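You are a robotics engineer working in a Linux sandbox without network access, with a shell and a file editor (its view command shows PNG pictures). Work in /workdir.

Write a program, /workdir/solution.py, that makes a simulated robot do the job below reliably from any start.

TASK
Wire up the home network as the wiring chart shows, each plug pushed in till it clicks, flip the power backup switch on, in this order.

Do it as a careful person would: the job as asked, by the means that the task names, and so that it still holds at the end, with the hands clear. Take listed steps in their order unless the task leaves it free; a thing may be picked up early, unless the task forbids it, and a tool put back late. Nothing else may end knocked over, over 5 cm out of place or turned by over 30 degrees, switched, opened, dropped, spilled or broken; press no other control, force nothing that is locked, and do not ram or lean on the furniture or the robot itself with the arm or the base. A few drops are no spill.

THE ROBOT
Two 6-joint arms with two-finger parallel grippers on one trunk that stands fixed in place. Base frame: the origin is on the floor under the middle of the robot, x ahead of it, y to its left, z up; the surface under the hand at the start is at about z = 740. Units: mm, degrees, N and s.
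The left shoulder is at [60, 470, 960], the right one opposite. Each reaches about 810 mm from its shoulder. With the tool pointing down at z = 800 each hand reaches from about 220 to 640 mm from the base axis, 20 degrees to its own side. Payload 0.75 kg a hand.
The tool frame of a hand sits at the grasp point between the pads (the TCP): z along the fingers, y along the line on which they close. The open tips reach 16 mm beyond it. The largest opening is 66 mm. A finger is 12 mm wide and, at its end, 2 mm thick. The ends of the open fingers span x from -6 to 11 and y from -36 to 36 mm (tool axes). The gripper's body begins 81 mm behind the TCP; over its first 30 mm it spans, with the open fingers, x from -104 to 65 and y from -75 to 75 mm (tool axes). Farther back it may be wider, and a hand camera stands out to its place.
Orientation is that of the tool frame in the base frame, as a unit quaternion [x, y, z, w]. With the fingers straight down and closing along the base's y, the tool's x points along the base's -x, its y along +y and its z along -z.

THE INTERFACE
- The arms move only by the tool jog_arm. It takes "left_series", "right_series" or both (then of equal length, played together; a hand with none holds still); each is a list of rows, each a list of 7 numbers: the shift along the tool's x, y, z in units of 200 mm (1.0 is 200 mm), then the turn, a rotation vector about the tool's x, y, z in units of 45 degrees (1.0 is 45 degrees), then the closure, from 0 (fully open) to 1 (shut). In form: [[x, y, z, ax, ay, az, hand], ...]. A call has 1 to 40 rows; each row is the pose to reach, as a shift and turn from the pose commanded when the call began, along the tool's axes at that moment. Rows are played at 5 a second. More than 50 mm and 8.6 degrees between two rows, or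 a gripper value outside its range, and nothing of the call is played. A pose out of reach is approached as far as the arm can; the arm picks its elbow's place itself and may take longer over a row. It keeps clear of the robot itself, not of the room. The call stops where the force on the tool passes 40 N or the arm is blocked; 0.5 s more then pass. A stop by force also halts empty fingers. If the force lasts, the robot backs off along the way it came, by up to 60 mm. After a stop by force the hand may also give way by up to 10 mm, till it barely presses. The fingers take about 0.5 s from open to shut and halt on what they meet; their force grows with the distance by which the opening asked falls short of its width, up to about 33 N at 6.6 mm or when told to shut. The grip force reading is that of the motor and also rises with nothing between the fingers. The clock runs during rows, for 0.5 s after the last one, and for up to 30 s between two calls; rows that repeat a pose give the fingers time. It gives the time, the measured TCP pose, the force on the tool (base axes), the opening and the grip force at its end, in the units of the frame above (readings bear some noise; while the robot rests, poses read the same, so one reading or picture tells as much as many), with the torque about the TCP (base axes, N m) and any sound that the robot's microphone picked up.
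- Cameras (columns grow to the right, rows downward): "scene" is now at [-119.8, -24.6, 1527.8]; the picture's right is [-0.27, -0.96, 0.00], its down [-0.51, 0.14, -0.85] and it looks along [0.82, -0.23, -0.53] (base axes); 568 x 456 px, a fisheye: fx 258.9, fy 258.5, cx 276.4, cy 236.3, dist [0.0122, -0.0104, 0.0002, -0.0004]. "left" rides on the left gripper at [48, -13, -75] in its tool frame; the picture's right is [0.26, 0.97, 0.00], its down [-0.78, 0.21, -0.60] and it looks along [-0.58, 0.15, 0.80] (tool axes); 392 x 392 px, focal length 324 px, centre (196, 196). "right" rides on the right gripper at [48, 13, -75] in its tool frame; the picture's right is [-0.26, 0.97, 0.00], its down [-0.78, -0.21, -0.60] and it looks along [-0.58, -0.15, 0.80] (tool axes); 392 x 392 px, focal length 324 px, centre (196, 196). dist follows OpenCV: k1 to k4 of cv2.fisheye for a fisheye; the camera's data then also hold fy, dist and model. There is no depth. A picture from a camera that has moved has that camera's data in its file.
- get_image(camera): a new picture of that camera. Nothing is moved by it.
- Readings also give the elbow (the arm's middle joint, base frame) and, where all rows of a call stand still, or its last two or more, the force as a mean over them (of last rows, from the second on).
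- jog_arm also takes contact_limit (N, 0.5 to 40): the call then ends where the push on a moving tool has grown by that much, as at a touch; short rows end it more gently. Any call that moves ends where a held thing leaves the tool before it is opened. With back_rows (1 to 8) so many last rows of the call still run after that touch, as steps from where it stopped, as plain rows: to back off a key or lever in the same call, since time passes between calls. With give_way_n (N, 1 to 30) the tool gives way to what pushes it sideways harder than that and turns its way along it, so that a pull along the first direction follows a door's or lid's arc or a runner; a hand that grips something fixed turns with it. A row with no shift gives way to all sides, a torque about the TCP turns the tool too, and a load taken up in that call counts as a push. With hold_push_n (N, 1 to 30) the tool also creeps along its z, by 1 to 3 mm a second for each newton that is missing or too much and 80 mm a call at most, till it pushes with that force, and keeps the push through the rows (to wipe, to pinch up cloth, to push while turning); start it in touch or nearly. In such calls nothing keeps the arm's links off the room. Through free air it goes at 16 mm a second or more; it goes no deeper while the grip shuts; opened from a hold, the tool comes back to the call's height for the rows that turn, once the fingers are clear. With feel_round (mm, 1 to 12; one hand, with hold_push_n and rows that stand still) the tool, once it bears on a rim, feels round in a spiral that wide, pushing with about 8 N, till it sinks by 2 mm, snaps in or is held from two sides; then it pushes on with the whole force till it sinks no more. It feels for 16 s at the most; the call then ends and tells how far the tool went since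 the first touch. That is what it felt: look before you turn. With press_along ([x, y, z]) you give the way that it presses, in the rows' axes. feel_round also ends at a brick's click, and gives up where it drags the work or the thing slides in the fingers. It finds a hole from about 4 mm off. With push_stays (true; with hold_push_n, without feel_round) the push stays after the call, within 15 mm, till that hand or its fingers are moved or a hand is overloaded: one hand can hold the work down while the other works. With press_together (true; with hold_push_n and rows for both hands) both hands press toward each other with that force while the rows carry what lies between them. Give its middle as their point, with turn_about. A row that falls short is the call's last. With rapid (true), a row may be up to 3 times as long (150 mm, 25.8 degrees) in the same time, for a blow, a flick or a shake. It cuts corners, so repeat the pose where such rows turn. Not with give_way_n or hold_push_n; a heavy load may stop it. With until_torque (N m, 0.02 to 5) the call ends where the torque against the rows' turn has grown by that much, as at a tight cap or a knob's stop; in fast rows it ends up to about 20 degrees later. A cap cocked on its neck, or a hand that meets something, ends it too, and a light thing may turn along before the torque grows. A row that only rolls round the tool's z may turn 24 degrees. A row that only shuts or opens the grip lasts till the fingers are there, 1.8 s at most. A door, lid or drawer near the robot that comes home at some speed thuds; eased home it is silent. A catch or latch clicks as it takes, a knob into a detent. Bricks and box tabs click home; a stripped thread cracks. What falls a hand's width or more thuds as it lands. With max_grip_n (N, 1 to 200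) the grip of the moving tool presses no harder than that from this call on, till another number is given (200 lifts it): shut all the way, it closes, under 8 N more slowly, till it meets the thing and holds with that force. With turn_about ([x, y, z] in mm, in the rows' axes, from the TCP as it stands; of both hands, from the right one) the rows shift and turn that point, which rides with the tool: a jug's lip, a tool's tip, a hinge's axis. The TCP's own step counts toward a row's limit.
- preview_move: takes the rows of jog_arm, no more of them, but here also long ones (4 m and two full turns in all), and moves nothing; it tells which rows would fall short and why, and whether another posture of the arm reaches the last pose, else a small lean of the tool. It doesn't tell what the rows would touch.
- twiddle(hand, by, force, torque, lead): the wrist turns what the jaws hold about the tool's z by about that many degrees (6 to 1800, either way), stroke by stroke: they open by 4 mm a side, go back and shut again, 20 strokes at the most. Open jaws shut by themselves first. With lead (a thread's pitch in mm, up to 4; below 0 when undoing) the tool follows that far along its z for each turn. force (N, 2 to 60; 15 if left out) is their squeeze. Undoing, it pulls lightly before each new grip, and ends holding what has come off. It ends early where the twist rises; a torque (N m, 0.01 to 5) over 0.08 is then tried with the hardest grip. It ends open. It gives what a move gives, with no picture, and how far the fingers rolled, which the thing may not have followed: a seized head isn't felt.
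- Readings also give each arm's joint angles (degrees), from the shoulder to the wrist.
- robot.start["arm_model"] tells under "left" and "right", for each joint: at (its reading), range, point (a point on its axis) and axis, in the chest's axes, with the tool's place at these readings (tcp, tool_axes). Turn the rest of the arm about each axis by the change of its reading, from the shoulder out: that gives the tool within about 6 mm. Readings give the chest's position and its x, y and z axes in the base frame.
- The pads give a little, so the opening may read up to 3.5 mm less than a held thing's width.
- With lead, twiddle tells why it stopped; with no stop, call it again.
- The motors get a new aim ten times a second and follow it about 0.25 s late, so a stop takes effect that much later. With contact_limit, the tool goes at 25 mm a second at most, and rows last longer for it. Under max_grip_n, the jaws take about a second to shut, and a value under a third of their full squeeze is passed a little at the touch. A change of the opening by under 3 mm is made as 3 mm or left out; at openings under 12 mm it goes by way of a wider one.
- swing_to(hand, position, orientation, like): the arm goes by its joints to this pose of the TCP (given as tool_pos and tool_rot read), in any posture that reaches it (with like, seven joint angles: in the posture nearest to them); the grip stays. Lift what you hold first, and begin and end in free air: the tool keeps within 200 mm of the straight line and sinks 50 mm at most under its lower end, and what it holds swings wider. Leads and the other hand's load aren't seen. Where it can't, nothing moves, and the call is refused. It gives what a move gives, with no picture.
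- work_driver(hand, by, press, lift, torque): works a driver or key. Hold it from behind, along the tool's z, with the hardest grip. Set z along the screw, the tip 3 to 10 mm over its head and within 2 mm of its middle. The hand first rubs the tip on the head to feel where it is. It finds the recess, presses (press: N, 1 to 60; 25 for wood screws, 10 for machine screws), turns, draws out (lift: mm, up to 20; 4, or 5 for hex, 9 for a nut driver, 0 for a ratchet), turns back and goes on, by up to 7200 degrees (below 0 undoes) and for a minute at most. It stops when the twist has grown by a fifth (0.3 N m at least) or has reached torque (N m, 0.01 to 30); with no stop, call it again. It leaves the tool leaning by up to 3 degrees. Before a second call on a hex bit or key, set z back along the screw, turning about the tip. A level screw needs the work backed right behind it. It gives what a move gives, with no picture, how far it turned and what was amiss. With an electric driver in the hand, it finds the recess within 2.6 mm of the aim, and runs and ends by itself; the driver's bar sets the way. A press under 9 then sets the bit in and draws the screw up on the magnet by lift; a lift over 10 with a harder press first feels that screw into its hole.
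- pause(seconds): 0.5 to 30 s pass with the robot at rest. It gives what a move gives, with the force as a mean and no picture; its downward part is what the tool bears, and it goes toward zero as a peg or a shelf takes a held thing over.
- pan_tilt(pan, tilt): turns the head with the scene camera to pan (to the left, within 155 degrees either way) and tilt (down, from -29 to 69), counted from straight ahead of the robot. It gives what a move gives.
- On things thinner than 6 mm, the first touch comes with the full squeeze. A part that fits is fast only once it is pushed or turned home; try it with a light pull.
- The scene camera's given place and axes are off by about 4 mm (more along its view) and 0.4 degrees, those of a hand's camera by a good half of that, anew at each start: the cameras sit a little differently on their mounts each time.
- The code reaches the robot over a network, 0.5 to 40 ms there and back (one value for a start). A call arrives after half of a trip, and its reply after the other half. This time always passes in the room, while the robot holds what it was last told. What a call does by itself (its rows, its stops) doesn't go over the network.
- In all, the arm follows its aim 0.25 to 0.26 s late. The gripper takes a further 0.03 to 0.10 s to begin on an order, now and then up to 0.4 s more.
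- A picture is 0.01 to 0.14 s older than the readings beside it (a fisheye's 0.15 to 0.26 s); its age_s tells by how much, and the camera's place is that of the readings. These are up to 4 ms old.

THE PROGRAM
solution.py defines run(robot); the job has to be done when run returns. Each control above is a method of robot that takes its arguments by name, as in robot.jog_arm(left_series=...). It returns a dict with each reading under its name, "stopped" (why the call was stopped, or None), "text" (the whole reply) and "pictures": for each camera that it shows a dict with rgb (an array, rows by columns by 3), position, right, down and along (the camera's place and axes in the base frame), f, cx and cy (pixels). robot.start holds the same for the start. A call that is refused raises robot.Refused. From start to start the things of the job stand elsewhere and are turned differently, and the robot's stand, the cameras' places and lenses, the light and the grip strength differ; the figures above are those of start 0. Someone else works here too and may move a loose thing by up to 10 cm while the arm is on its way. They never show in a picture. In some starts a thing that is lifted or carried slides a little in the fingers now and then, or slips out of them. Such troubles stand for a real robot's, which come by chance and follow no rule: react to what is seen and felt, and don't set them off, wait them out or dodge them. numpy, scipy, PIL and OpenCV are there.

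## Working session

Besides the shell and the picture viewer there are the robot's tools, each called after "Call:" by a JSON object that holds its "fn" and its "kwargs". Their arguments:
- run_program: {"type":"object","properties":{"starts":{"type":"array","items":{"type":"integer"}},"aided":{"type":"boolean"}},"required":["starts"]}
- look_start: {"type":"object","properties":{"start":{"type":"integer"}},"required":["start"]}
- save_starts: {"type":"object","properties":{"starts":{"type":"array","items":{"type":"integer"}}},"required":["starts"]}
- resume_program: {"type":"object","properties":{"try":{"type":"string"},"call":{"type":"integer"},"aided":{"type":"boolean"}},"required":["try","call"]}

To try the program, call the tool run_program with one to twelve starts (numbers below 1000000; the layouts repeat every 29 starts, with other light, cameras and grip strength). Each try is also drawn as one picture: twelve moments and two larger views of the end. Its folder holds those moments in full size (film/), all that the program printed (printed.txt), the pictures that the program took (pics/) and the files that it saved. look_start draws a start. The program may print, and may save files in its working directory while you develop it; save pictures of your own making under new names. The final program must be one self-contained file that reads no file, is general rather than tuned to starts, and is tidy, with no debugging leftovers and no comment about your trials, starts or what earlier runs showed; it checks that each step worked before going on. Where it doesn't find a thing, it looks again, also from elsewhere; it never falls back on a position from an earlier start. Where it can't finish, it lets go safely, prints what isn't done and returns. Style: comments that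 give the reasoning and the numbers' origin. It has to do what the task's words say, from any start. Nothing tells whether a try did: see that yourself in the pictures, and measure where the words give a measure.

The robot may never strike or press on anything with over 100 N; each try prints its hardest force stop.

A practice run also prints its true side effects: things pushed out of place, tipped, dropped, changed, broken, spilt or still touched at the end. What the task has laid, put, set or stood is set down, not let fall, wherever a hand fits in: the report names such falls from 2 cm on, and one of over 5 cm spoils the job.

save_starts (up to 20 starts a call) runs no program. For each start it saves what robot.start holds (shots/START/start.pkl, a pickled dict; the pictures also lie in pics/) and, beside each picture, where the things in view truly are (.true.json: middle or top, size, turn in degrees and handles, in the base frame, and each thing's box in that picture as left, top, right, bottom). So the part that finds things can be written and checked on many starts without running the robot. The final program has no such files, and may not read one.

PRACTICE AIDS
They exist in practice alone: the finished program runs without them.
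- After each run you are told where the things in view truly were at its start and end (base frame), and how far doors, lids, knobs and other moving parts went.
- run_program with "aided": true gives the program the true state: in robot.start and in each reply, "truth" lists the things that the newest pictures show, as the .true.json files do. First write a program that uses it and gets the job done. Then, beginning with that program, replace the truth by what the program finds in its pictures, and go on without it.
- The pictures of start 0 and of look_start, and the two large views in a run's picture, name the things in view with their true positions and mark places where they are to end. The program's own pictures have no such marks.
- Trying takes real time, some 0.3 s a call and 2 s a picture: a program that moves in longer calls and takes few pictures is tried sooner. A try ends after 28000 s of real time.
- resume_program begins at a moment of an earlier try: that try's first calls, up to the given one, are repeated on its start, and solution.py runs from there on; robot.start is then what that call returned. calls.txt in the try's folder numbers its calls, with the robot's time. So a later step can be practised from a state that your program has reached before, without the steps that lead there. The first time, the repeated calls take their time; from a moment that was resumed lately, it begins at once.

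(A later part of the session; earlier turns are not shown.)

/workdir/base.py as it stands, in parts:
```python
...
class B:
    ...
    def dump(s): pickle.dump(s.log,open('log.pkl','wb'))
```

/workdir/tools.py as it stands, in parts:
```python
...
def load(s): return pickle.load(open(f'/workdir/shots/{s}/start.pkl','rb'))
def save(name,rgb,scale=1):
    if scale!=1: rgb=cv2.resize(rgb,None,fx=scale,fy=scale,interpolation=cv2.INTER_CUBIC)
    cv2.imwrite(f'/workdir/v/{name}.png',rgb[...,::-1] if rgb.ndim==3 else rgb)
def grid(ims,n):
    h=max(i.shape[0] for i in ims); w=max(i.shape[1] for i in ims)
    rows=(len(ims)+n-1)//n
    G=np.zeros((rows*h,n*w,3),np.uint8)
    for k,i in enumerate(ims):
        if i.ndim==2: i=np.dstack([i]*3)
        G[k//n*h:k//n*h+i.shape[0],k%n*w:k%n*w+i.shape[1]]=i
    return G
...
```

Call:
{"fn": "run_program", "kwargs": {"starts": [0], "aided": true}}

```text
start 0: the program ran to its end; ended at 292 s after 240 calls; force stops 2, the hardest at 53 N; side effects: none; picture: runs/004_start0/film.png
truly, at the start (base frame, mm): yellow network lead middle [392.0, 312.0, 743.0]; yellow network plug middle [526.0, 315.0, 746.0], turned -99.0 degrees; yellow network plug middle [515.0, 254.0, 746.0], turned -102.0 degrees; orange power lead middle [365.0, 107.0, 743.0]; orange power plug middle [456.0, 146.0, 746.0], turned -84.0 degrees; orange power plug middle [462.0, 85.0, 746.0], turned -84.0 degrees; black power lead middle [297.0, 338.0, 745.0]; black power plug middle [392.0, 361.0, 746.0], turned -91.0 degrees; black power plug middle [387.0, 338.0, 750.0], turned -71.0 degrees; blue network lead middle [290.0, -149.0, 743.0]; blue network plug middle [398.0, -131.0, 746.0], turned -97.0 degrees; blue network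 plug middle [391.0, -192.0, 746.0], turned -97.0 degrees; purple usb lead middle [396.0, -240.0, 743.0]; purple usb plug middle [505.0, -246.0, 745.0], turned -111.0 degrees; green audio lead middle [390.0, -56.0, 743.0]; green audio plug middle [507.0, -28.0, 745.0], turned -91.0 degrees
truly, at the end (base frame, mm): yellow network lead middle [392.0, 312.0, 743.0]; yellow network plug middle [526.0, 315.0, 746.0], turned -99.0 degrees; yellow network plug middle [515.0, 254.0, 746.0], turned -102.0 degrees; orange power lead middle [365.0, 107.0, 743.0]; orange power plug middle [456.0, 146.0, 746.0], turned -84.0 degrees; orange power plug middle [462.0, 85.0, 746.0], turned -84.0 degrees; black power lead middle [297.0, 338.0, 745.0]; black power plug middle [392.0, 361.0, 746.0], turned -91.0 degrees; black power plug middle [387.0, 338.0, 750.0], turned -71.0 degrees; blue network lead middle [290.0, -149.0, 743.0]; blue network plug middle [398.0, -131.0, 746.0], turned -97.0 degrees; blue network plug middle [391.0, -192.0, 746.0], turned -97.0 degrees; purple usb lead middle [396.0, -240.0, 743.0]; green audio lead middle [390.0, -56.0, 743.0]; green audio plug middle [507.0, -28.0, 745.0], turned -91.0 degrees; wiring chart middle [786.0, 43.0, 923.0], turned -92.0 degrees
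truly, parts that move: power backup switch turns from -11 (shut) to 11 (open) degrees: -11 at the start, -11 to -11 on the way, -11 at the end
, -19.1, 37.8, 50.2]
2 0.5 [-0.2  0.2  0.1] [-3.06, 2.42, -1.4] [36.5, 33.8, 0.0, 93.2, -19.1, 38.0, 50.2]
2 0.5 [ 0.2 -0.2  0.2] [-2.88, 2.37, -0.83] [36.5, 33.8, 0.0, 93.2, -19.1, 38.0, 50.2]
2 0.5 [-0.4  0.   0.3] [-4.04, 3.26, -1.25] [36.5, 33.8, 0.0, 93.1, -19.1, 38.2, 50.1]
2 0.5 [ 0.3 -0.2  0.3] [-3.66, 2.92, -1.29] [36.5, 33.8, 0.0, 93.0, -19.0, 38.2, 50.1]
2 0.5 [ 0.1 -0.2  0.2] [-1.77, 1.7, -1.42] [36.5, 33.8, 0.0, 93.0, -19.0, 38.3, 50.1]
2 0.5 [ 0.4 -0.1  0.4] [-1.58, 1.78, -1.11] [36.5, 33.8, 0.0, 92.9, -19.0, 38.3, 50.1]
2 -0.5 [ 0.1 -0.1  0.2] [-1.28, 0.93, -1.12] [36.5, 33.8, 0.0, 92.9, -19.0, 38.3, 50.1]
2 -0.5 [ 0.1 -0.2  0.2] [-1.51, 1.83, -0.92] [36.5, 33.8, 0.0, 92.9, -19.0, 38.3, 50.1]
2 -0.5 [-0.2  0.1  0.3] [-1.58, 1.42, -0.75] [36.5, 33.8, 0.0, 92.8, -19.0, 38.3, 50.1]
2 -0.5 [0. 0. 0.] [0.65, -0.5, -0.09] [36.5, 33.8, 0.0, 92.8, -19.0, 38.3, 50.1]
2 -0.5 [ 0.  -0.1  0.1] [0.91, -0.19, -0.12] [36.5, 33.8, 0.0, 92.8, -19.0, 38.3, 50.1]
2 -0.5 [ 0.  -0.1  0. ] [0.43, -0.23, 0.79] [36.5, 33.8, 0.0, 92.9, -19.1, 38.3, 50.1]
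2 -0.5 [ 0.1 -0.1  0. ] [-1.8, 1.15, 1.57] [36.5, 33.8, 0.0, 92.8, -19.1, 38.3, 50.1]
2 -0.5 [ 0.1 -0.2  0.1] [-1.71, 1.44, 1.26] [36.5, 33.8, 0.0, 92.8, -19.1, 38.3, 50.1]
2 -0.5 [ 0.2 -0.3 -0.3] [-0.33, 0.59, 1.27] [36.5, 33.8, 0.0, 92.8, -19.1, 38.2, 50.3]
2 -0.5 [ 0.  -0.1 -0.1] [0.0, 0.49, 0.89] [36.5, 33.8, 0.0, 92.8, -19.1, 38.2, 50.3]
2 -0.5 [ 0.2 -0.4  0.1] [-0.59, 0.51, 1.5] [36.6, 33.8, 0.0, 92.8, -19.1, 38.0, 50.3]
2 -0.5 [ 0.   0.  -0.1] [-0.72, 0.55, 1.41] [36.6, 33.8, 0.0, 92.8, -19.2, 38.0, 50.3]
2 1 [ 0.   0.  -0.1] [0.73, -0.33, 1.34] [36.6, 33.9, 0.0, 92.8, -19.2, 38.0, 50.3]
2 1 [ 0.   0.  -0.1] [-1.11, 0.73, 0.06] [36.6, 33.9, 0.0, 92.8, -19.2, 38.0, 50.3]
2 1 [ 0.3 -0.2  0.4] [-1.74, 1.5, -0.06] [36.6, 33.9, 0.0, 92.8, -19.2, 38.0, 50.3]
2 1 [ 0.  -0.1  0. ] [-1.63, 1.38, -0.43] [36.6, 33.9, 0.0, 92.8, -19.1, 38.0, 50.2]
2 1 [0.  0.1 0.1] [-1.44, 0.9, -0.82] [36.6, 33.9, 0.0, 92.7, -19.1, 38.1, 50.2]
2 1 [-0.2  0.2 -0.1] [-1.33, 0.51, -1.17] [36.6, 33.9, 0.0, 92.7, -19.1, 38.2, 50.1]
2 -2 [ 0.2 -0.1  0.2] [-2.82, 2.22, -0.83] [36.6, 33.9, 0.0, 92.7, -19.1, 38.2, 50.1]
2 -2 [0.  0.  0.1] [-1.2, 0.87, 0.94] [36.6, 33.9, 0.0, 92.7, -19.0, 38.2, 50.1]
2 -2 [ 0.3 -0.2  0.1] [-0.95, 0.91, 1.66] [36.6, 33.9, 0.0, 92.7, -19.1, 38.1, 50.2]
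2 4 [ 0.1 -0.1  0. ] [-2.27, 1.47, 0.08] [36.6, 33.9, 0.0, 92.7, -19.1, 38.1, 50.2]
2 -4 [0.1 0.  0. ] [-2.15, 1.75, 1.54] [36.6, 33.9, 0.0, 92.6, -19.1, 38.1, 50.2]
```

```bash
ls /workdir/runs
```

```text
002_start1
003_start0
004_start0
```

```bash
cd /workdir; cut -c1-170 runs/004_start0/printed.txt | head -100; python3 -c "
from tools import *
L=pickle.load(open('runs/004_start0/log.pkl','rb'))
import collections
w=collections.defaultdict(list)
for i,(n,k,r) in enumerate(L):
    w[n].append(r.get('wall',0))
    if r.get('stopped'): print(i,r['stopped'],'|',r['text'][-900:])
for n in w: print(n,len(w[n]),np.mean(w[n]))
ims=[list(r['pictures'].values())[0]['rgb'][::-1,::-1] for n,k,r in L if n=='get_image']
print(len(ims))
save('a',grid(ims[:20]+ims[26:46],8),.55)
save('b',grid(ims[20:26]+ims[46:],5))
"
```

```text
/workdir/runs/004_start0 2
every row is in reach
left hand would fall short: row 1 (row 1: the arm is stretched; short by 313.0 mm and 0.0 degrees; no clear posture reaches the last pose from here)
0 0.5 [1.5 0.4 0.8] [-6.22, 3.9, 1.77] [36.4, 33.4, 0.0, 93.0, -19.3, 38.1, 50.1]
0 0.5 [0.8 0.6 0. ] [-5.98, 3.96, 1.69] [36.3, 33.4, 0.0, 92.9, -19.3, 38.0, 50.0]
0 0.5 [ 0.3 -0.1  0.1] [-5.57, 3.21, 1.78] [36.3, 33.4, 0.0, 92.9, -19.2, 38.0, 50.0]
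0 0.5 [0.4 0.  0.2] [-5.08, 2.91, 2.25] [36.3, 33.4, 0.0, 92.8, -19.2, 38.0, 50.0]
0 0.5 [ 0.6 -0.1 -1. ] [-6.45, 4.0, 1.7] [36.3, 33.6, 0.0, 92.6, -19.2, 38.0, 49.9]
0 0.5 [0.9 0.1 0.2] [-6.3, 4.58, 1.9] [36.1, 33.7, 0.0, 92.5, -19.2, 38.0, 49.7]
0 0.5 [ 0.3 -0.1  0.1] [-6.24, 4.06, 1.46] [36.1, 33.7, 0.0, 92.4, -19.2, 38.0, 49.7]
0 0.5 [0.3 0.1 0.1] [-6.32, 4.18, 1.59] [36.1, 33.7, 0.0, 92.4, -19.2, 38.0, 49.7]
0 -0.5 [ 0.3 -0.1  0.1] [-6.05, 3.99, 1.42] [36.1, 33.8, 0.0, 92.3, -19.2, 38.0, 49.7]
0 -0.5 [ 0.2 -0.1  0.1] [-4.44, 3.11, 1.44] [36.1, 33.8, 0.0, 92.3, -19.2, 38.0, 49.7]
0 -0.5 [ 0.4  0.  -0.1] [-3.7, 2.69, 1.2] [36.1, 33.8, 0.0, 92.3, -19.2, 38.0, 49.7]
0 -0.5 [ 0.   0.  -0.1] [-1.74, 1.14, 1.18] [36.1, 33.8, 0.0, 92.2, -19.2, 38.0, 49.7]
0 -0.5 [-0.1  0.1 -0.1] [0.62, -0.64, 1.25] [36.1, 33.8, 0.0, 92.3, -19.2, 38.0, 49.7]
0 -0.5 [-0.1  0.1 -0.2] [1.31, -0.99, 0.95] [36.1, 33.8, 0.0, 92.3, -19.2, 38.0, 49.7]
0 -0.5 [ 0.   0.1 -0.1] [0.44, 0.16, 0.54] [36.1, 33.8, 0.0, 92.3, -19.2, 38.0, 49.7]
0 -0.5 [-0.3  0.2 -0.3] [3.44, -2.03, 1.32] [36.1, 33.8, 0.0, 92.4, -19.2, 38.0, 49.8]
0 -0.5 [-0.3  0.  -0.5] [2.71, -2.09, 1.21] [36.1, 33.8, 0.0, 92.4, -19.2, 38.0, 49.8]
0 -0.5 [-1.1  0.  -0.8] [3.63, -1.98, 1.13] [36.2, 33.8, 0.0, 92.6, -19.3, 37.9, 50.0]
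0 -0.5 [-1.1  0.8 -1. ] [4.1, -2.48, 0.74] [36.2, 33.8, 0.0, 92.8, -19.3, 37.9, 50.0]
0 -0.5 [-0.2  0.1 -0.3] [3.84, -2.67, 0.88] [36.2, 33.8, 0.0, 92.8, -19.4, 37.9, 50.2]
0 1 [-0.2 -0.1 -0.1] [1.97, -1.33, 0.59] [36.2, 33.8, 0.0, 92.9, -19.4, 37.8, 50.2]
0 1 [0. 0. 0.] [-0.51, -0.35, 1.15] [36.2, 33.8, 0.0, 92.9, -19.4, 37.8, 50.2]
0 1 [ 0.1 -0.1  0. ] [-2.94, 2.2, 0.86] [36.2, 33.8, 0.0, 92.8, -19.4, 37.8, 50.2]
0 1 [ 0.5 -0.5  0.4] [-5.59, 3.91, 0.37] [36.2, 33.9, 0.0, 92.7, -19.3, 37.8, 50.0]
0 1 [ 0.9 -0.9  1.5] [-6.78, 4.3, 0.25] [36.2, 33.9, 0.0, 92.4, -18.9, 38.1, 49.5]
0 1 [0.5 0.4 0.1] [-6.26, 3.95, 0.1] [36.1, 33.9, 0.0, 92.3, -18.8, 38.1, 49.4]
0 -2 [0.3 0.  0.1] [-1.6, 1.17, 1.13] [36.1, 33.9, 0.0, 92.3, -18.8, 38.1, 49.4]
0 -2 [-0.1  0.1 -0.1] [1.16, -0.88, 1.26] [36.1, 33.9, 0.0, 92.3, -18.8, 38.1, 49.4]
0 -2 [-1.7  1.3 -1.8] [4.11, -2.39, 1.25] [36.1, 33.9, 0.0, 92.7, -19.0, 38.0, 49.8]
0 4 [ 0.  -0.1  0. ] [-3.14, 2.16, 0.61] [36.1, 33.9, 0.0, 92.7, -19.0, 38.1, 49.7]
0 -4 [-0.1  0.  -0.1] [2.82, -1.6, 0.79] [36.1, 33.9, 0.0, 92.7, -19.0, 38.0, 49.8]
1 0.5 [-0.2  0.  -0.2] [2.85, -1.65, 0.62] [36.1, 33.9, 0.0, 92.7, -19.0, 38.0, 49.8]
1 0.5 [-0.3  0.4 -0.7] [4.01, -2.88, 0.46] [36.1, 33.9, 0.0, 92.8, -19.0, 38.0, 49.8]
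1 0.5 [-0.2  0.1 -0.2] [3.45, -2.4, 0.31] [36.1, 33.9, 0.0, 92.9, -19.0, 37.9, 49.8]
1 0.5 [-1.3  0.7 -1.1] [4.5, -3.61, 0.26] [36.1, 33.9, 0.0, 93.1, -19.0, 37.8, 49.8]
1 0.5 [-0.2  0.1 -0.1] [3.73, -3.02, -0.06] [36.1, 33.9, 0.0, 93.2, -19.0, 37.8, 49.8]
1 0.5 [-0.2  0.1 -0.2] [3.59, -2.4, -0.24] [36.1, 33.9, 0.0, 93.2, -19.0, 37.8, 49.8]
1 0.5 [-0.1  0.1 -0.1] [3.41, -2.32, 0.04] [36.1, 33.9, 0.0, 93.3, -19.0, 37.8, 49.8]
1 0.5 [-0.4  0.6 -0.4] [4.8, -3.81, -0.02] [36.1, 33.9, 0.0, 93.4, -19.0, 37.7, 49.8]
1 -0.5 [-0.1  0.1 -0.1] [1.96, -1.84, -0.24] [36.1, 33.9, 0.0, 93.4, -19.0, 37.7, 49.8]
1 -0.5 [0.1 0.  0.1] [0.98, -0.95, -0.43] [36.1, 33.9, 0.0, 93.4, -19.0, 37.7, 49.8]
1 -0.5 [0.1 0.  0.1] [-0.12, -0.15, -0.9] [36.1, 33.8, 0.0, 93.4, -19.0, 37.7, 49.8]
1 -0.5 [0.  0.  0.1] [-0.55, 0.56, -0.49] [36.1, 33.8, 0.0, 93.4, -19.0, 37.7, 49.8]
1 -0.5 [ 0.1 -0.1  0.1] [-0.89, 0.69, 0.06] [36.1, 33.8, 0.0, 93.4, -19.0, 37.7, 49.8]
1 -0.5 [ 0.1 -0.3  0.1] [-1.99, 2.05, -0.33] [36.1, 33.8, 0.0, 93.4, -19.0, 37.7, 49.8]
1 -0.5 [ 0.  -0.3  0.1] [-2.0, 1.39, -0.15] [36.1, 33.8, 0.0, 93.3, -19.0, 37.7, 49.8]
1 -0.5 [ 0.1 -0.1  0.2] [-1.62, 1.47, -0.42] [36.1, 33.8, 0.0, 93.3, -19.0, 37.7, 49.8]
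1 -0.5 [ 0.1 -0.2  0.1] [-1.55, 1.63, -0.4] [36.1, 33.8, 0.0, 93.3, -19.0, 37.7, 49.8]
1 -0.5 [ 0.4 -0.3  0.1] [-3.47, 3.1, -0.11] [36.2, 33.8, 0.0, 93.2, -19.1, 37.8, 49.9]
1 -0.5 [ 0.1 -0.3  0.2] [-2.8, 2.92, -0.19] [36.2, 33.8, 0.0, 93.2, -19.1, 37.8, 49.9]
1 -0.5 [ 0.  -0.4  0.2] [-3.83, 3.99, -0.16] [36.2, 33.9, 0.0, 93.1, -19.1, 37.8, 49.9]
1 1 [ 0.1 -0.2  0.2] [-3.92, 3.32, -0.15] [36.2, 33.9, 0.0, 93.1, -19.1, 37.8, 49.9]
1 1 [ 0.1 -0.1  0.1] [-0.77, 0.43, -0.18] [36.2, 33.9, 0.0, 93.1, -19.1, 37.8, 49.9]
1 1 [0.  0.1 0. ] [0.12, -0.52, -0.29] [36.2, 33.9, 0.0, 93.1, -19.1, 37.8, 49.9]
1 1 [0.  0.2 0. ] [1.03, -1.7, 0.41] [36.2, 33.8, 0.0, 93.1, -19.1, 37.8, 49.9]
1 1 [-0.2  1.3 -0.9] [4.16, -3.91, -0.03] [36.1, 33.8, 0.0, 93.2, -19.1, 37.8, 49.8]
1 1 [-0.9  0.5 -0.7] [4.45, -3.6, 0.03] [36.1, 33.8, 0.0, 93.5, -19.1, 37.6, 49.8]
1 -2 [ 0.   0.1 -0.1] [1.94, -1.21, -0.38] [36.1, 33.8, 0.0, 93.5, -19.1, 37.6, 49.8]
1 -2 [ 0.  -0.3  0.1] [-2.57, 2.39, -0.56] [36.1, 33.8, 0.0, 93.4, -19.1, 37.6, 49.8]
1 -2 [-1.1 -2.1  0.4] [-4.03, 3.79, -0.27] [36.4, 33.8, 0.0, 93.4, -19.1, 37.7, 50.1]
1 4 [0.  0.1 0.1] [2.12, -2.33, 0.19] [36.4, 33.8, 0.0, 93.4, -19.1, 37.7, 50.1]
1 -4 [ 0.  -0.4  0.1] [-2.52, 2.64, 0.1] [36.4, 33.8, 0.0, 93.3, -19.1, 37.7, 50.2]
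2 0.5 [ 0.1 -0.2  0.1] [-2.75, 2.87, -0.03] [36.4, 33.8, 0.0, 93.3, -19.1, 37.7, 50.2]
2 0.5 [ 0.3 -0.1  0.1] [-2.84, 2.77, -0.3] [36.4, 33.8, 0.0, 93.3, -19.1, 37.8, 50.2]
2 0.5 [-0.2  0.2  0.1] [-3.06, 2.42, -1.4] [36.5, 33.8, 0.0, 93.2, -19.1, 38.0, 50.2]
2 0.5 [ 0.2 -0.2  0.2] [-2.88, 2.37, -0.83] [36.5, 33.8, 0.0, 93.2, -19.1, 38.0, 50.2]
2 0.5 [-0.4  0.   0.3] [-4.04, 3.26, -1.25] [36.5, 33.8, 0.0, 93.1, -19.1, 38.2, 50.1]
2 0.5 [ 0.3 -0.2  0.3] [-3.66, 2.92, -1.29] [36.5, 33.8, 0.0, 93.0, -19.0, 38.2, 50.1]
2 0.5 [ 0.1 -0.2  0.2] [-1.77, 1.7, -1.42] [36.5, 33.8, 0.0, 93.0, -19.0, 38.3, 50.1]
2 0.5 [ 0.4 -0.1  0.4] [-1.58, 1.78, -1.11] [36.5, 33.8, 0.0, 92.9, -19.0, 38.3, 50.1]
2 -0.5 [ 0.1 -0.1  0.2] [-1.28, 0.93, -1.12] [36.5, 33.8, 0.0, 92.9, -19.0, 38.3, 50.1]
2 -0.5 [ 0.1 -0.2  0.2] [-1.51, 1.83, -0.92] [36.5, 33.8, 0.0, 92.9, -19.0, 38.3, 50.1]
2 -0.5 [-0.2  0.1  0.3] [-1.58, 1.42, -0.75] [36.5, 33.8, 0.0, 92.8, -19.0, 38.3, 50.1]
2 -0.5 [0. 0. 0.] [0.65, -0.5, -0.09] [36.5, 33.8, 0.0, 92.8, -19.0, 38.3, 50.1]
2 -0.5 [ 0.  -0.1  0.1] [0.91, -0.19, -0.12] [36.5, 33.8, 0.0, 92.8, -19.0, 38.3, 50.1]
2 -0.5 [ 0.  -0.1  0. ] [0.43, -0.23, 0.79] [36.5, 33.8, 0.0, 92.9, -19.1, 38.3, 50.1]
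2 -0.5 [ 0.1 -0.1  0. ] [-1.8, 1.15, 1.57] [36.5, 33.8, 0.0, 92.8, -19.1, 38.3, 50.1]
2 -0.5 [ 0.1 -0.2  0.1] [-1.71, 1.44, 1.26] [36.5, 33.8, 0.0, 92.8, -19.1, 38.3, 50.1]
2 -0.5 [ 0.2 -0.3 -0.3] [-0.33, 0.59, 1.27] [36.5, 33.8, 0.0, 92.8, -19.1, 38.2, 50.3]
2 -0.5 [ 0.  -0.1 -0.1] [0.0, 0.49, 0.89] [36.5, 33.8, 0.0, 92.8, -19.1, 38.2, 50.3]
2 -0.5 [ 0.2 -0.4  0.1] [-0.59, 0.51, 1.5] [36.6, 33.8, 0.0, 92.8, -19.1, 38.0, 50.3]
2 -0.5 [ 0.   0.  -0.1] [-0.72, 0.55, 1.41] [36.6, 33.8, 0.0, 92.8, -19.2, 38.0, 50.3]
2 1 [ 0.   0.  -0.1] [0.73, -0.33, 1.34] [36.6, 33.9, 0.0, 92.8, -19.2, 38.0, 50.3]
2 1 [ 0.   0.  -0.1] [-1.11, 0.73, 0.06] [36.6, 33.9, 0.0, 92.8, -19.2, 38.0, 50.3]
2 1 [ 0.3 -0.2  0.4] [-1.74, 1.5, -0.06] [36.6, 33.9, 0.0, 92.8, -19.2, 38.0, 50.3]
2 1 [ 0.  -0.1  0. ] [-1.63, 1.38, -0.43] [36.6, 33.9, 0.0, 92.8, -19.1, 38.0, 50.2]
2 1 [0.  0.1 0.1] [-1.44, 0.9, -0.82] [36.6, 33.9, 0.0, 92.7, -19.1, 38.1, 50.2]
2 1 [-0.2  0.2 -0.1] [-1.33, 0.51, -1.17] [36.6, 33.9, 0.0, 92.7, -19.1, 38.2, 50.1]
2 -2 [ 0.2 -0.1  0.2] [-2.82, 2.22, -0.83] [36.6, 33.9, 0.0, 92.7, -19.1, 38.2, 50.1]
2 -2 [0.  0.  0.1] [-1.2, 0.87, 0.94] [36.6, 33.9, 0.0, 92.7, -19.0, 38.2, 50.1]
2 -2 [ 0.3 -0.2  0.1] [-0.95, 0.91, 1.66] [36.6, 33.9, 0.0, 92.7, -19.1, 38.1, 50.2]
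2 4 [ 0.1 -0.1  0. ] [-2.27, 1.47, 0.08] [36.6, 33.9, 0.0, 92.7, -19.1, 38.1, 50.2]
2 -4 [0.1 0.  0. ] [-2.15, 1.75, 1.54] [36.6, 33.9, 0.0, 92.6, -19.1, 38.1, 50.2]
50 stopped in row 5 (left hand): the force on the tool passed its limit at 53 N (the readings are from after the stop); the commanded pose is now the measured one | ]
left_force: [-0.7, 0.9, 2.1]
left_torque: [0.0, -0.08, -0.05]
left_grip_width: 65.7
left_grip_force: 0.1
left_joint angles: [13.9, 37.2, 0.0, 87.8, 39.1, 53.0, -103.2]
left_elbow: [282.0, 415.0, 1163.0]
right_tool_pos: [299.7, -421.4, 1049.0]
right_tool_rot: [0.002, 1.0, 0.008, -0.003]
right_force: [-0.4, 0.6, 0.7]
right_torque: [-0.06, 0.01, -0.02]
right_grip_width: 65.9
right_grip_force: 0.1
right_joint angles: [10.7, -21.5, 0.0, 113.8, 1.0, 87.9, 10.8]
right_elbow: [6.1, -480.0, 1261.0]
left joints allow a turn about the tool's z of: [70.0, -270.0]
chest position: [-0.2, -0.2, 960.2]
chest axes: [[1.0, -0.0002, 0.0001], [0.0002, 1.0, 0.0], [-0.0001, 0.0, 1.0]]
head pan, tilt: [-15.8, 32.0]
stops so far: 1, the hardest at 53 N
stopped in row 5 (left hand): the force on the tool passed its limit at 53 N (the readings are from after the stop); the commanded pose is now the measured one
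222 stopped in row 5 (right hand): the force on the tool passed its limit at 53 N (the readings are from after the stop); the commanded pose is now the measured one | 003]
left_force: [1.0, 0.6, 1.4]
left_torque: [0.03, 0.16, 0.03]
left_grip_width: 65.7
left_grip_force: 0.0
left_joint angles: [11.0, -22.1, 0.0, 114.8, 0.4, 86.9, 11.0]
left_elbow: [3.0, 481.0, 1259.9]
right_tool_pos: [510.7, -240.3, 850.6]
right_tool_rot: [-0.478, 0.829, 0.128, 0.262]
right_force: [-8.4, -2.1, 5.8]
right_torque: [-0.17, -0.51, -0.49]
right_grip_width: 65.0
right_grip_force: 0.0
right_joint angles: [19.5, 24.9, 0.0, 104.5, 42.8, 29.2, -74.6]
right_elbow: [230.2, -410.0, 1207.2]
right joints allow a turn about the tool's z of: [250.0, -100.0]
chest position: [-0.4, -0.1, 960.2]
chest axes: [[1.0, 0.0, 0.0004], [0.0, 1.0, 0.0], [-0.0004, 0.0, 1.0]]
head pan, tilt: [-15.8, 32.0]
stops so far: 2, the hardest at 53 N
stopped in row 5 (right hand): the force on the tool passed its limit at 53 N (the readings are from after the stop); the commanded pose is now the measured one
start 1 0.0
jog_arm 183 0.45032522717460255
preview_move 2 0.22852075099945068
get_image 55 0.3593866304917769
55
```

View /workdir/v/a.png

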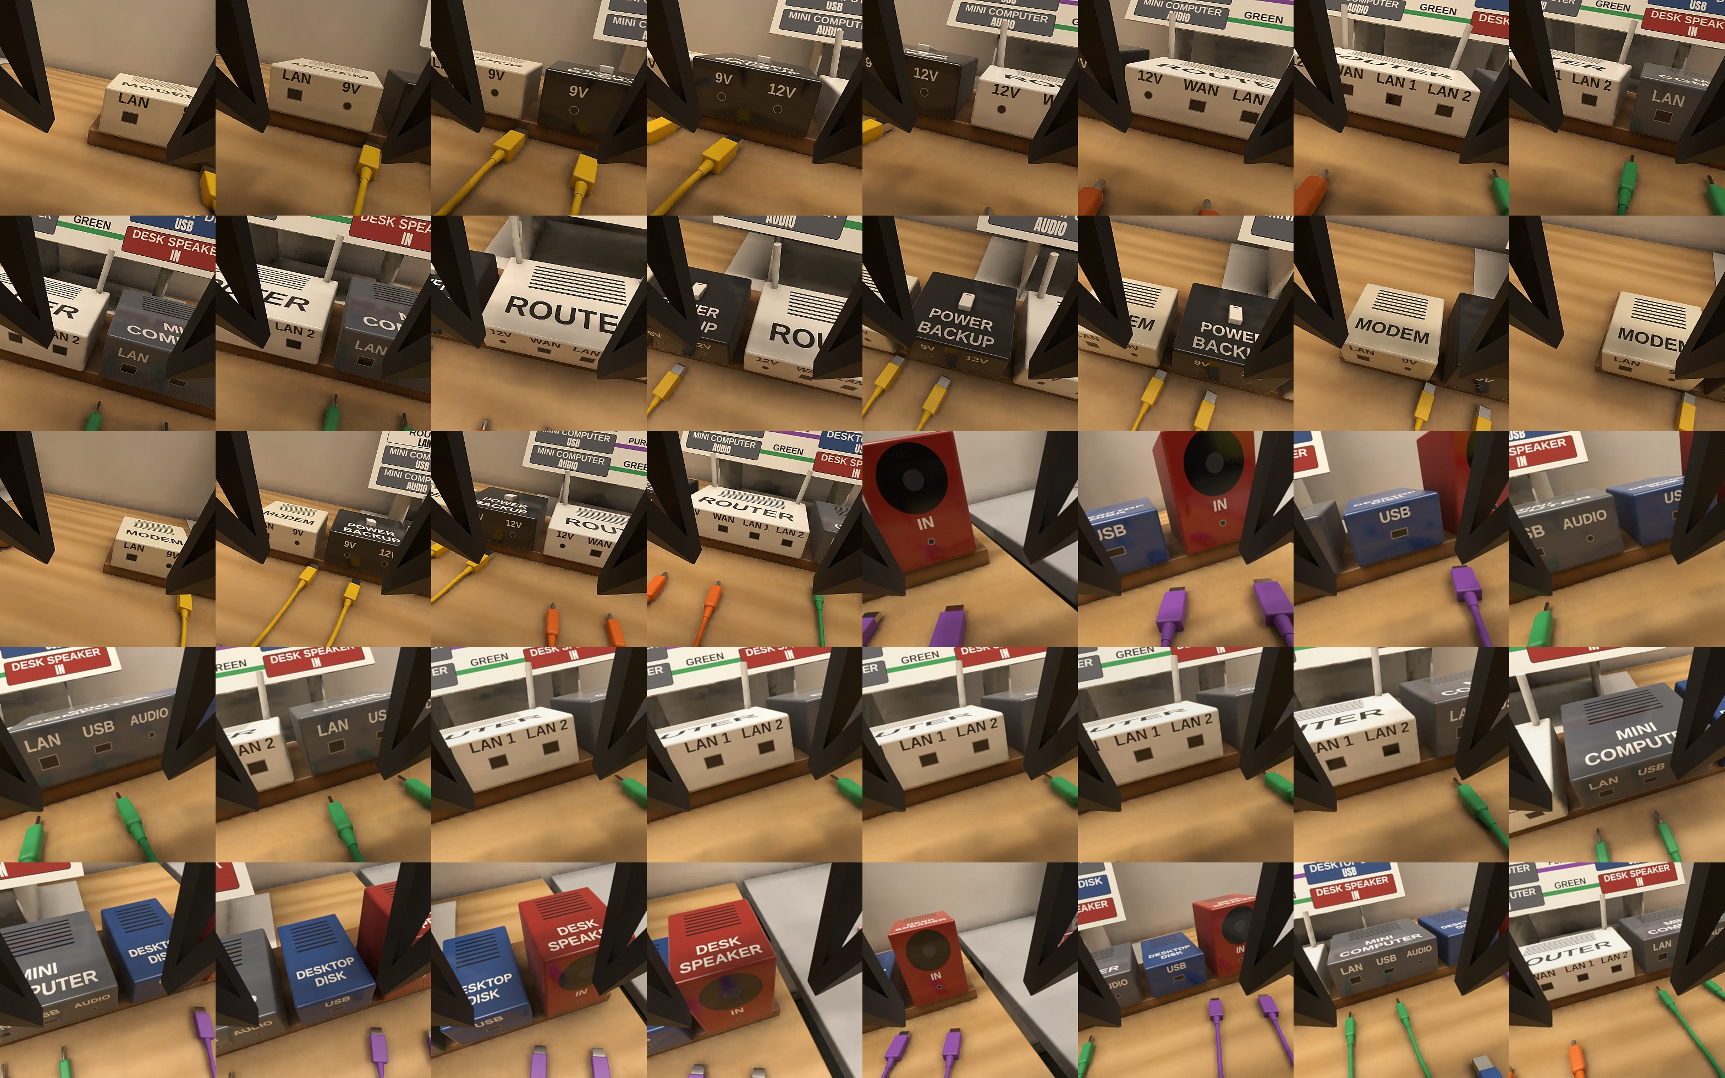

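View /workdir/v/b.png

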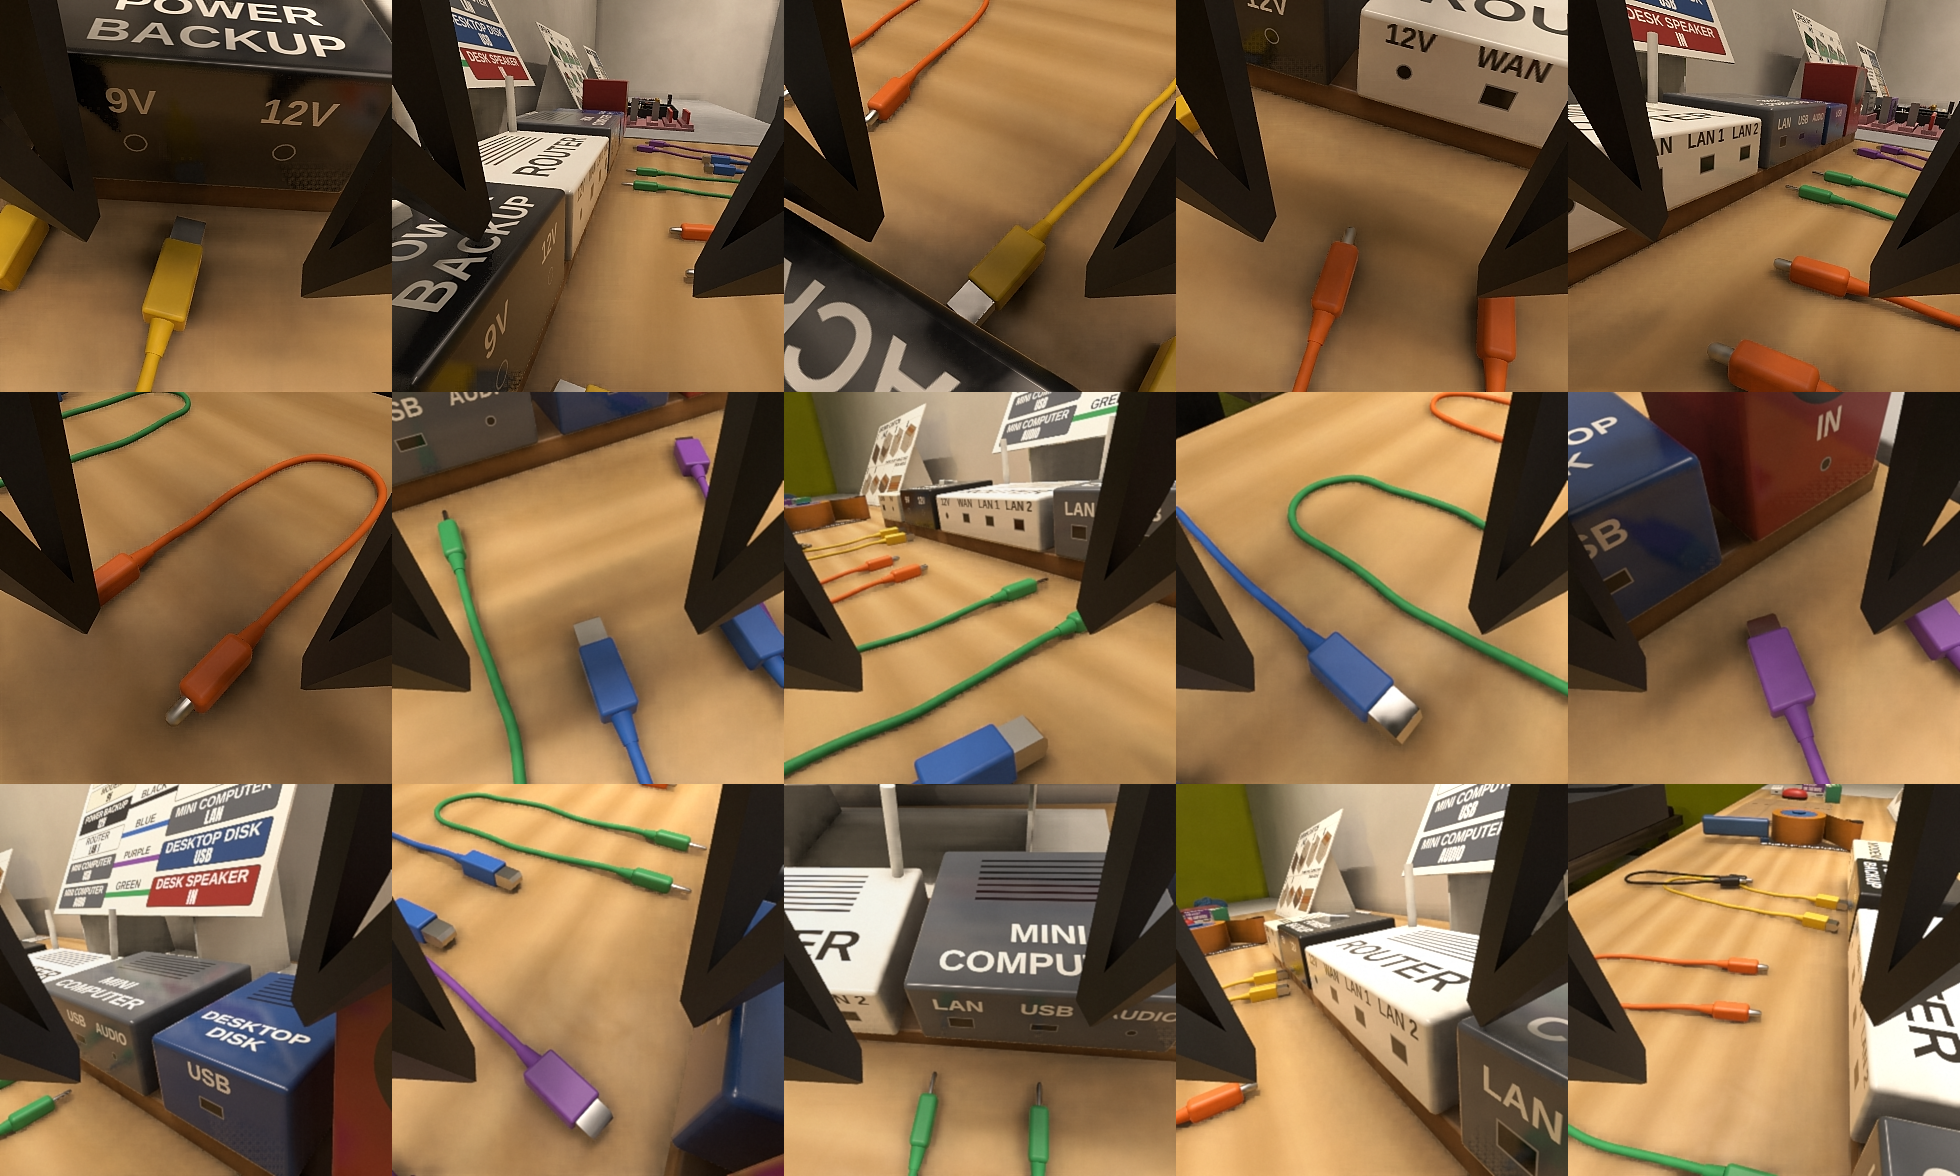

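```bash
cd /workdir; cat > kin.py <<'E'
import numpy as np
from scipy.spatial.transform import Rotation as Rot
J=[0,1,3,4,5,6]
def rotm(a,t):
    K=np.array([[0,-a[2],a[1]],[a[2],0,-a[0]],[-a[1],a[0],0]]); return np.eye(3)+np.sin(t)*K+(1-np.cos(t))*K@K
class Kin:
    def __init__(s,m,chest=(0,0,960)):
        s.q0=np.radians(np.array(m['at'])[J]); s.pt=np.array(m['point'])[J]+chest
        s.ax=np.array(m['axis'])[J]; s.ax/=np.linalg.norm(s.ax,axis=1)[:,None]
        s.tcp=np.array(m['tcp'])+chest; s.R=Rot.from_matrix(np.array(m['tool_axes']).T).as_matrix(); s.rng=np.radians(np.array(m['range'])[J])
    def fk(s,q,full=False):
        R=np.eye(3);t=np.zeros(3);A=[];P=[]
        for j in range(6):
            A.append(R@s.ax[j]);P.append(R@s.pt[j]+t)
            Rj=rotm(s.ax[j],q[j]-s.q0[j]); t=t+R@(s.pt[j]-Rj@s.pt[j]); R=R@Rj
        p=R@s.tcp+t
        if full: return p,R@s.R,np.array(A),np.array(P)
        return p,R@s.R
E
python3 -c "
from tools import *
from kin import *
np.set_printoptions(precision=3,suppress=True,linewidth=160)
L=pickle.load(open('runs/004_start0/log.pkl','rb'))
for h in('left','right'):
    K=Kin(L[0][2]['arm_model'][h]); E=[]
    print(np.linalg.norm(np.diff(np.vstack([K.pt,K.tcp]),axis=0),axis=1))
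    print(K.fk(np.zeros(6),True))
    for n,k,r in L:
        if h+'_tool_pos' not in r: continue
        p,R=K.fk(np.radians(np.array(r[h+'_joint angles'])[J]))
        E.append(np.r_[p-r[h+'_tool_pos'],Rot.from_matrix(R@Rot.from_quat(r[h+'_tool_rot']).as_matrix().T).as_rotvec(degrees=True)])
    print(np.mean(E,0),np.std(E,0),np.abs(E).max(0))
    C=[]
    for n,k,r in L:
        if h in r.get('pictures',{}):
            c=r['pictures'][h];R=Rot.from_quat(r[h+'_tool_rot']).as_matrix()
            C.append(np.r_[R.T@(c['position']-r[h+'_tool_pos']),R.T@c['right'],R.T@c['down'],R.T@c['along']])
    print(np.mean(C,0),np.std(C,0))
for s in range(4):
  r=load(s)
  for h in('left','right'):
    c=r['pictures'][h];R=Rot.from_quat(r[h+'_tool_rot']).as_matrix()
    print(np.r_[R.T@(c['position']-r[h+'_tool_pos']),R.T@c['right'],R.T@c['down'],R.T@c['along']])
"
cat > sfm.py <<'E'
from tools import *
from kin import *
from scipy.optimize import least_squares
from scipy.sparse import lil_matrix
np.set_printoptions(precision=2,suppress=True,linewidth=160)
V=[]
for run in ('004_start0',):
    L=pickle.load(open(f'runs/{run}/log.pkl','rb'))
    for n,k,r in L:
        if n=='get_image': V.append((k['camera'],r))
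L=pickle.load(open('runs/003_start0/log.pkl','rb'))
V+=[(list(r['pictures'])[0],r) for r in L[1:]]
sift=cv2.SIFT_create(contrastThreshold=0.02)
F=[];C=[]
fm={}
for h in('left','right'):
    m=np.percentile([r['pictures'][h]['rgb'].max(2) for hh,r in V if hh==h],85,axis=0)<75
    fm[h]=cv2.dilate(m.astype(np.uint8),np.ones((9,9)))
save('a',np.hstack([fm['left'],fm['right']])*255)
for h,r in V:
    c=r['pictures'][h]; g=cv2.cvtColor(c['rgb'],cv2.COLOR_RGB2GRAY)
    g=(255*(g/255.)**.7).astype(np.uint8)
    kp,d=sift.detectAndCompute(g,(1-fm[h])*255)
    F.append((np.array([k.pt for k in kp])-0.25,d,np.array([k.size for k in kp])))
    C.append((np.array(c['position']),Rot.from_matrix(np.array([c['right'],c['down'],c['along']]).T).as_matrix()))
f=324.2
def ray(i,uv): 
    d=np.c_[(uv-195.5)/f,np.ones(len(uv))]@C[i][1].T; return d/np.linalg.norm(d,axis=1)[:,None]
par={}
def find(a):
    while par.setdefault(a,a)!=a: a=par[a]
    return a
bf=cv2.BFMatcher();Km=np.array([[f,0,195.5],[0,f,195.5],[0,0,1]])
for i in range(len(V)):
    for j in range(i):
        if np.linalg.norm(C[i][0]-C[j][0])>200 or C[i][1][:,2]@C[j][1][:,2]<.6: continue
        m=[a for a,b in bf.knnMatch(F[i][1],F[j][1],k=2) if a.distance<.75*b.distance]
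        if len(m)<8: continue
        a=np.array([x.queryIdx for x in m]);b=np.array([x.trainIdx for x in m])
        da,db=ray(i,F[i][0][a]),ray(j,F[j][0][b]);t=C[j][0]-C[i][0]
        ok=np.abs(np.cross(da,db)@t)<.12*np.linalg.norm(t)+1
        a,b=a[ok],b[ok]
        if len(a)<8: continue
        E,inl=cv2.findEssentialMat(F[i][0][a],F[j][0][b],Km,cv2.RANSAC,.999,.8)
        if inl is None or inl.sum()<8: continue
        for x,y in zip(a[inl[:,0]>0],b[inl[:,0]>0]): par[find((i,x))]=find((j,y))
T={}
for a in list(par): T.setdefault(find(a),[]).append(a)
obs=[];X=[]
for t in T.values():
    if len(set(i for i,_ in t))!=len(t) or len(t)<2: continue
    A=np.zeros((3,3));b=np.zeros(3)
    for i,x in t:
        d=ray(i,F[i][0][[x]])[0];M=np.eye(3)-np.outer(d,d);A+=M;b+=M@C[i][0]
    if np.linalg.eigvalsh(A)[0]<.01: continue
    p=np.linalg.solve(A,b)
    if not(350<p[0]<850 and 700<p[2]<1100): continue
    for i,x in t: obs.append((i,len(X),*F[i][0][x]))
    X.append(p)
obs=np.array(obs);X=np.array(X);print(len(V),len(X),len(obs),np.bincount(obs[:,0].astype(int)))
pickle.dump((V,C,obs,X,fm),open('sfm0.pkl','wb'))
E
time python3 sfm.py
```

```text
[ 48.1   305.876 199.99   99.999 104.706  95.006]
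(array([ 119.432,  470.051, 1759.731]), array([[ 1.   ,  0.001, -0.001],
       [-0.001,  1.   ,  0.   ],
       [ 0.001, -0.   ,  1.   ]]), array([[ 0.,  0., -1.],
       [-0.,  1.,  0.],
       [-0.,  1.,  0.],
       [ 0., -0., -1.],
       [-0.,  1., -0.],
       [ 0., -0., -1.]]), array([[  60.   ,  470.   ,  911.9  ],
       [  60.   ,  470.   ,  960.   ],
       [ 119.514,  470.019, 1260.03 ],
       [ 119.592,  470.035, 1460.02 ],
       [ 119.581,  470.043, 1560.019],
       [ 119.533,  469.965, 1664.726]]))
[ 0.014  0.015  0.068 -0.001 -0.019 -0.01 ] [0.245 0.234 0.306 0.06  0.056 0.057] [0.636 0.656 0.851 0.19  0.15  0.233]
64 1060 3488 [ 20  28  46  89  85  67  79 104 101  52  18  49  90  59  31  30  12  79  77  88  19   0   0  26  12   0  25  38  32 104 126 124  94  91  74  58  57  71  44
  70  67  32  25  80 124 157  20  15   3  10   6   3  66   9   0  82  65  78  81  52  24  47  89  84]Traceback (most recent call last):
  File "<string>", line 18, in <module>
    c=r['pictures'][h];R=Rot.from_quat(r[h+'_tool_rot']).as_matrix()
                                       ~^^^^^^^^^^^^^^^
KeyError: 'left_tool_rot'

real	0m16.343s
user	0m18.521s
sys	0m0.824s
```

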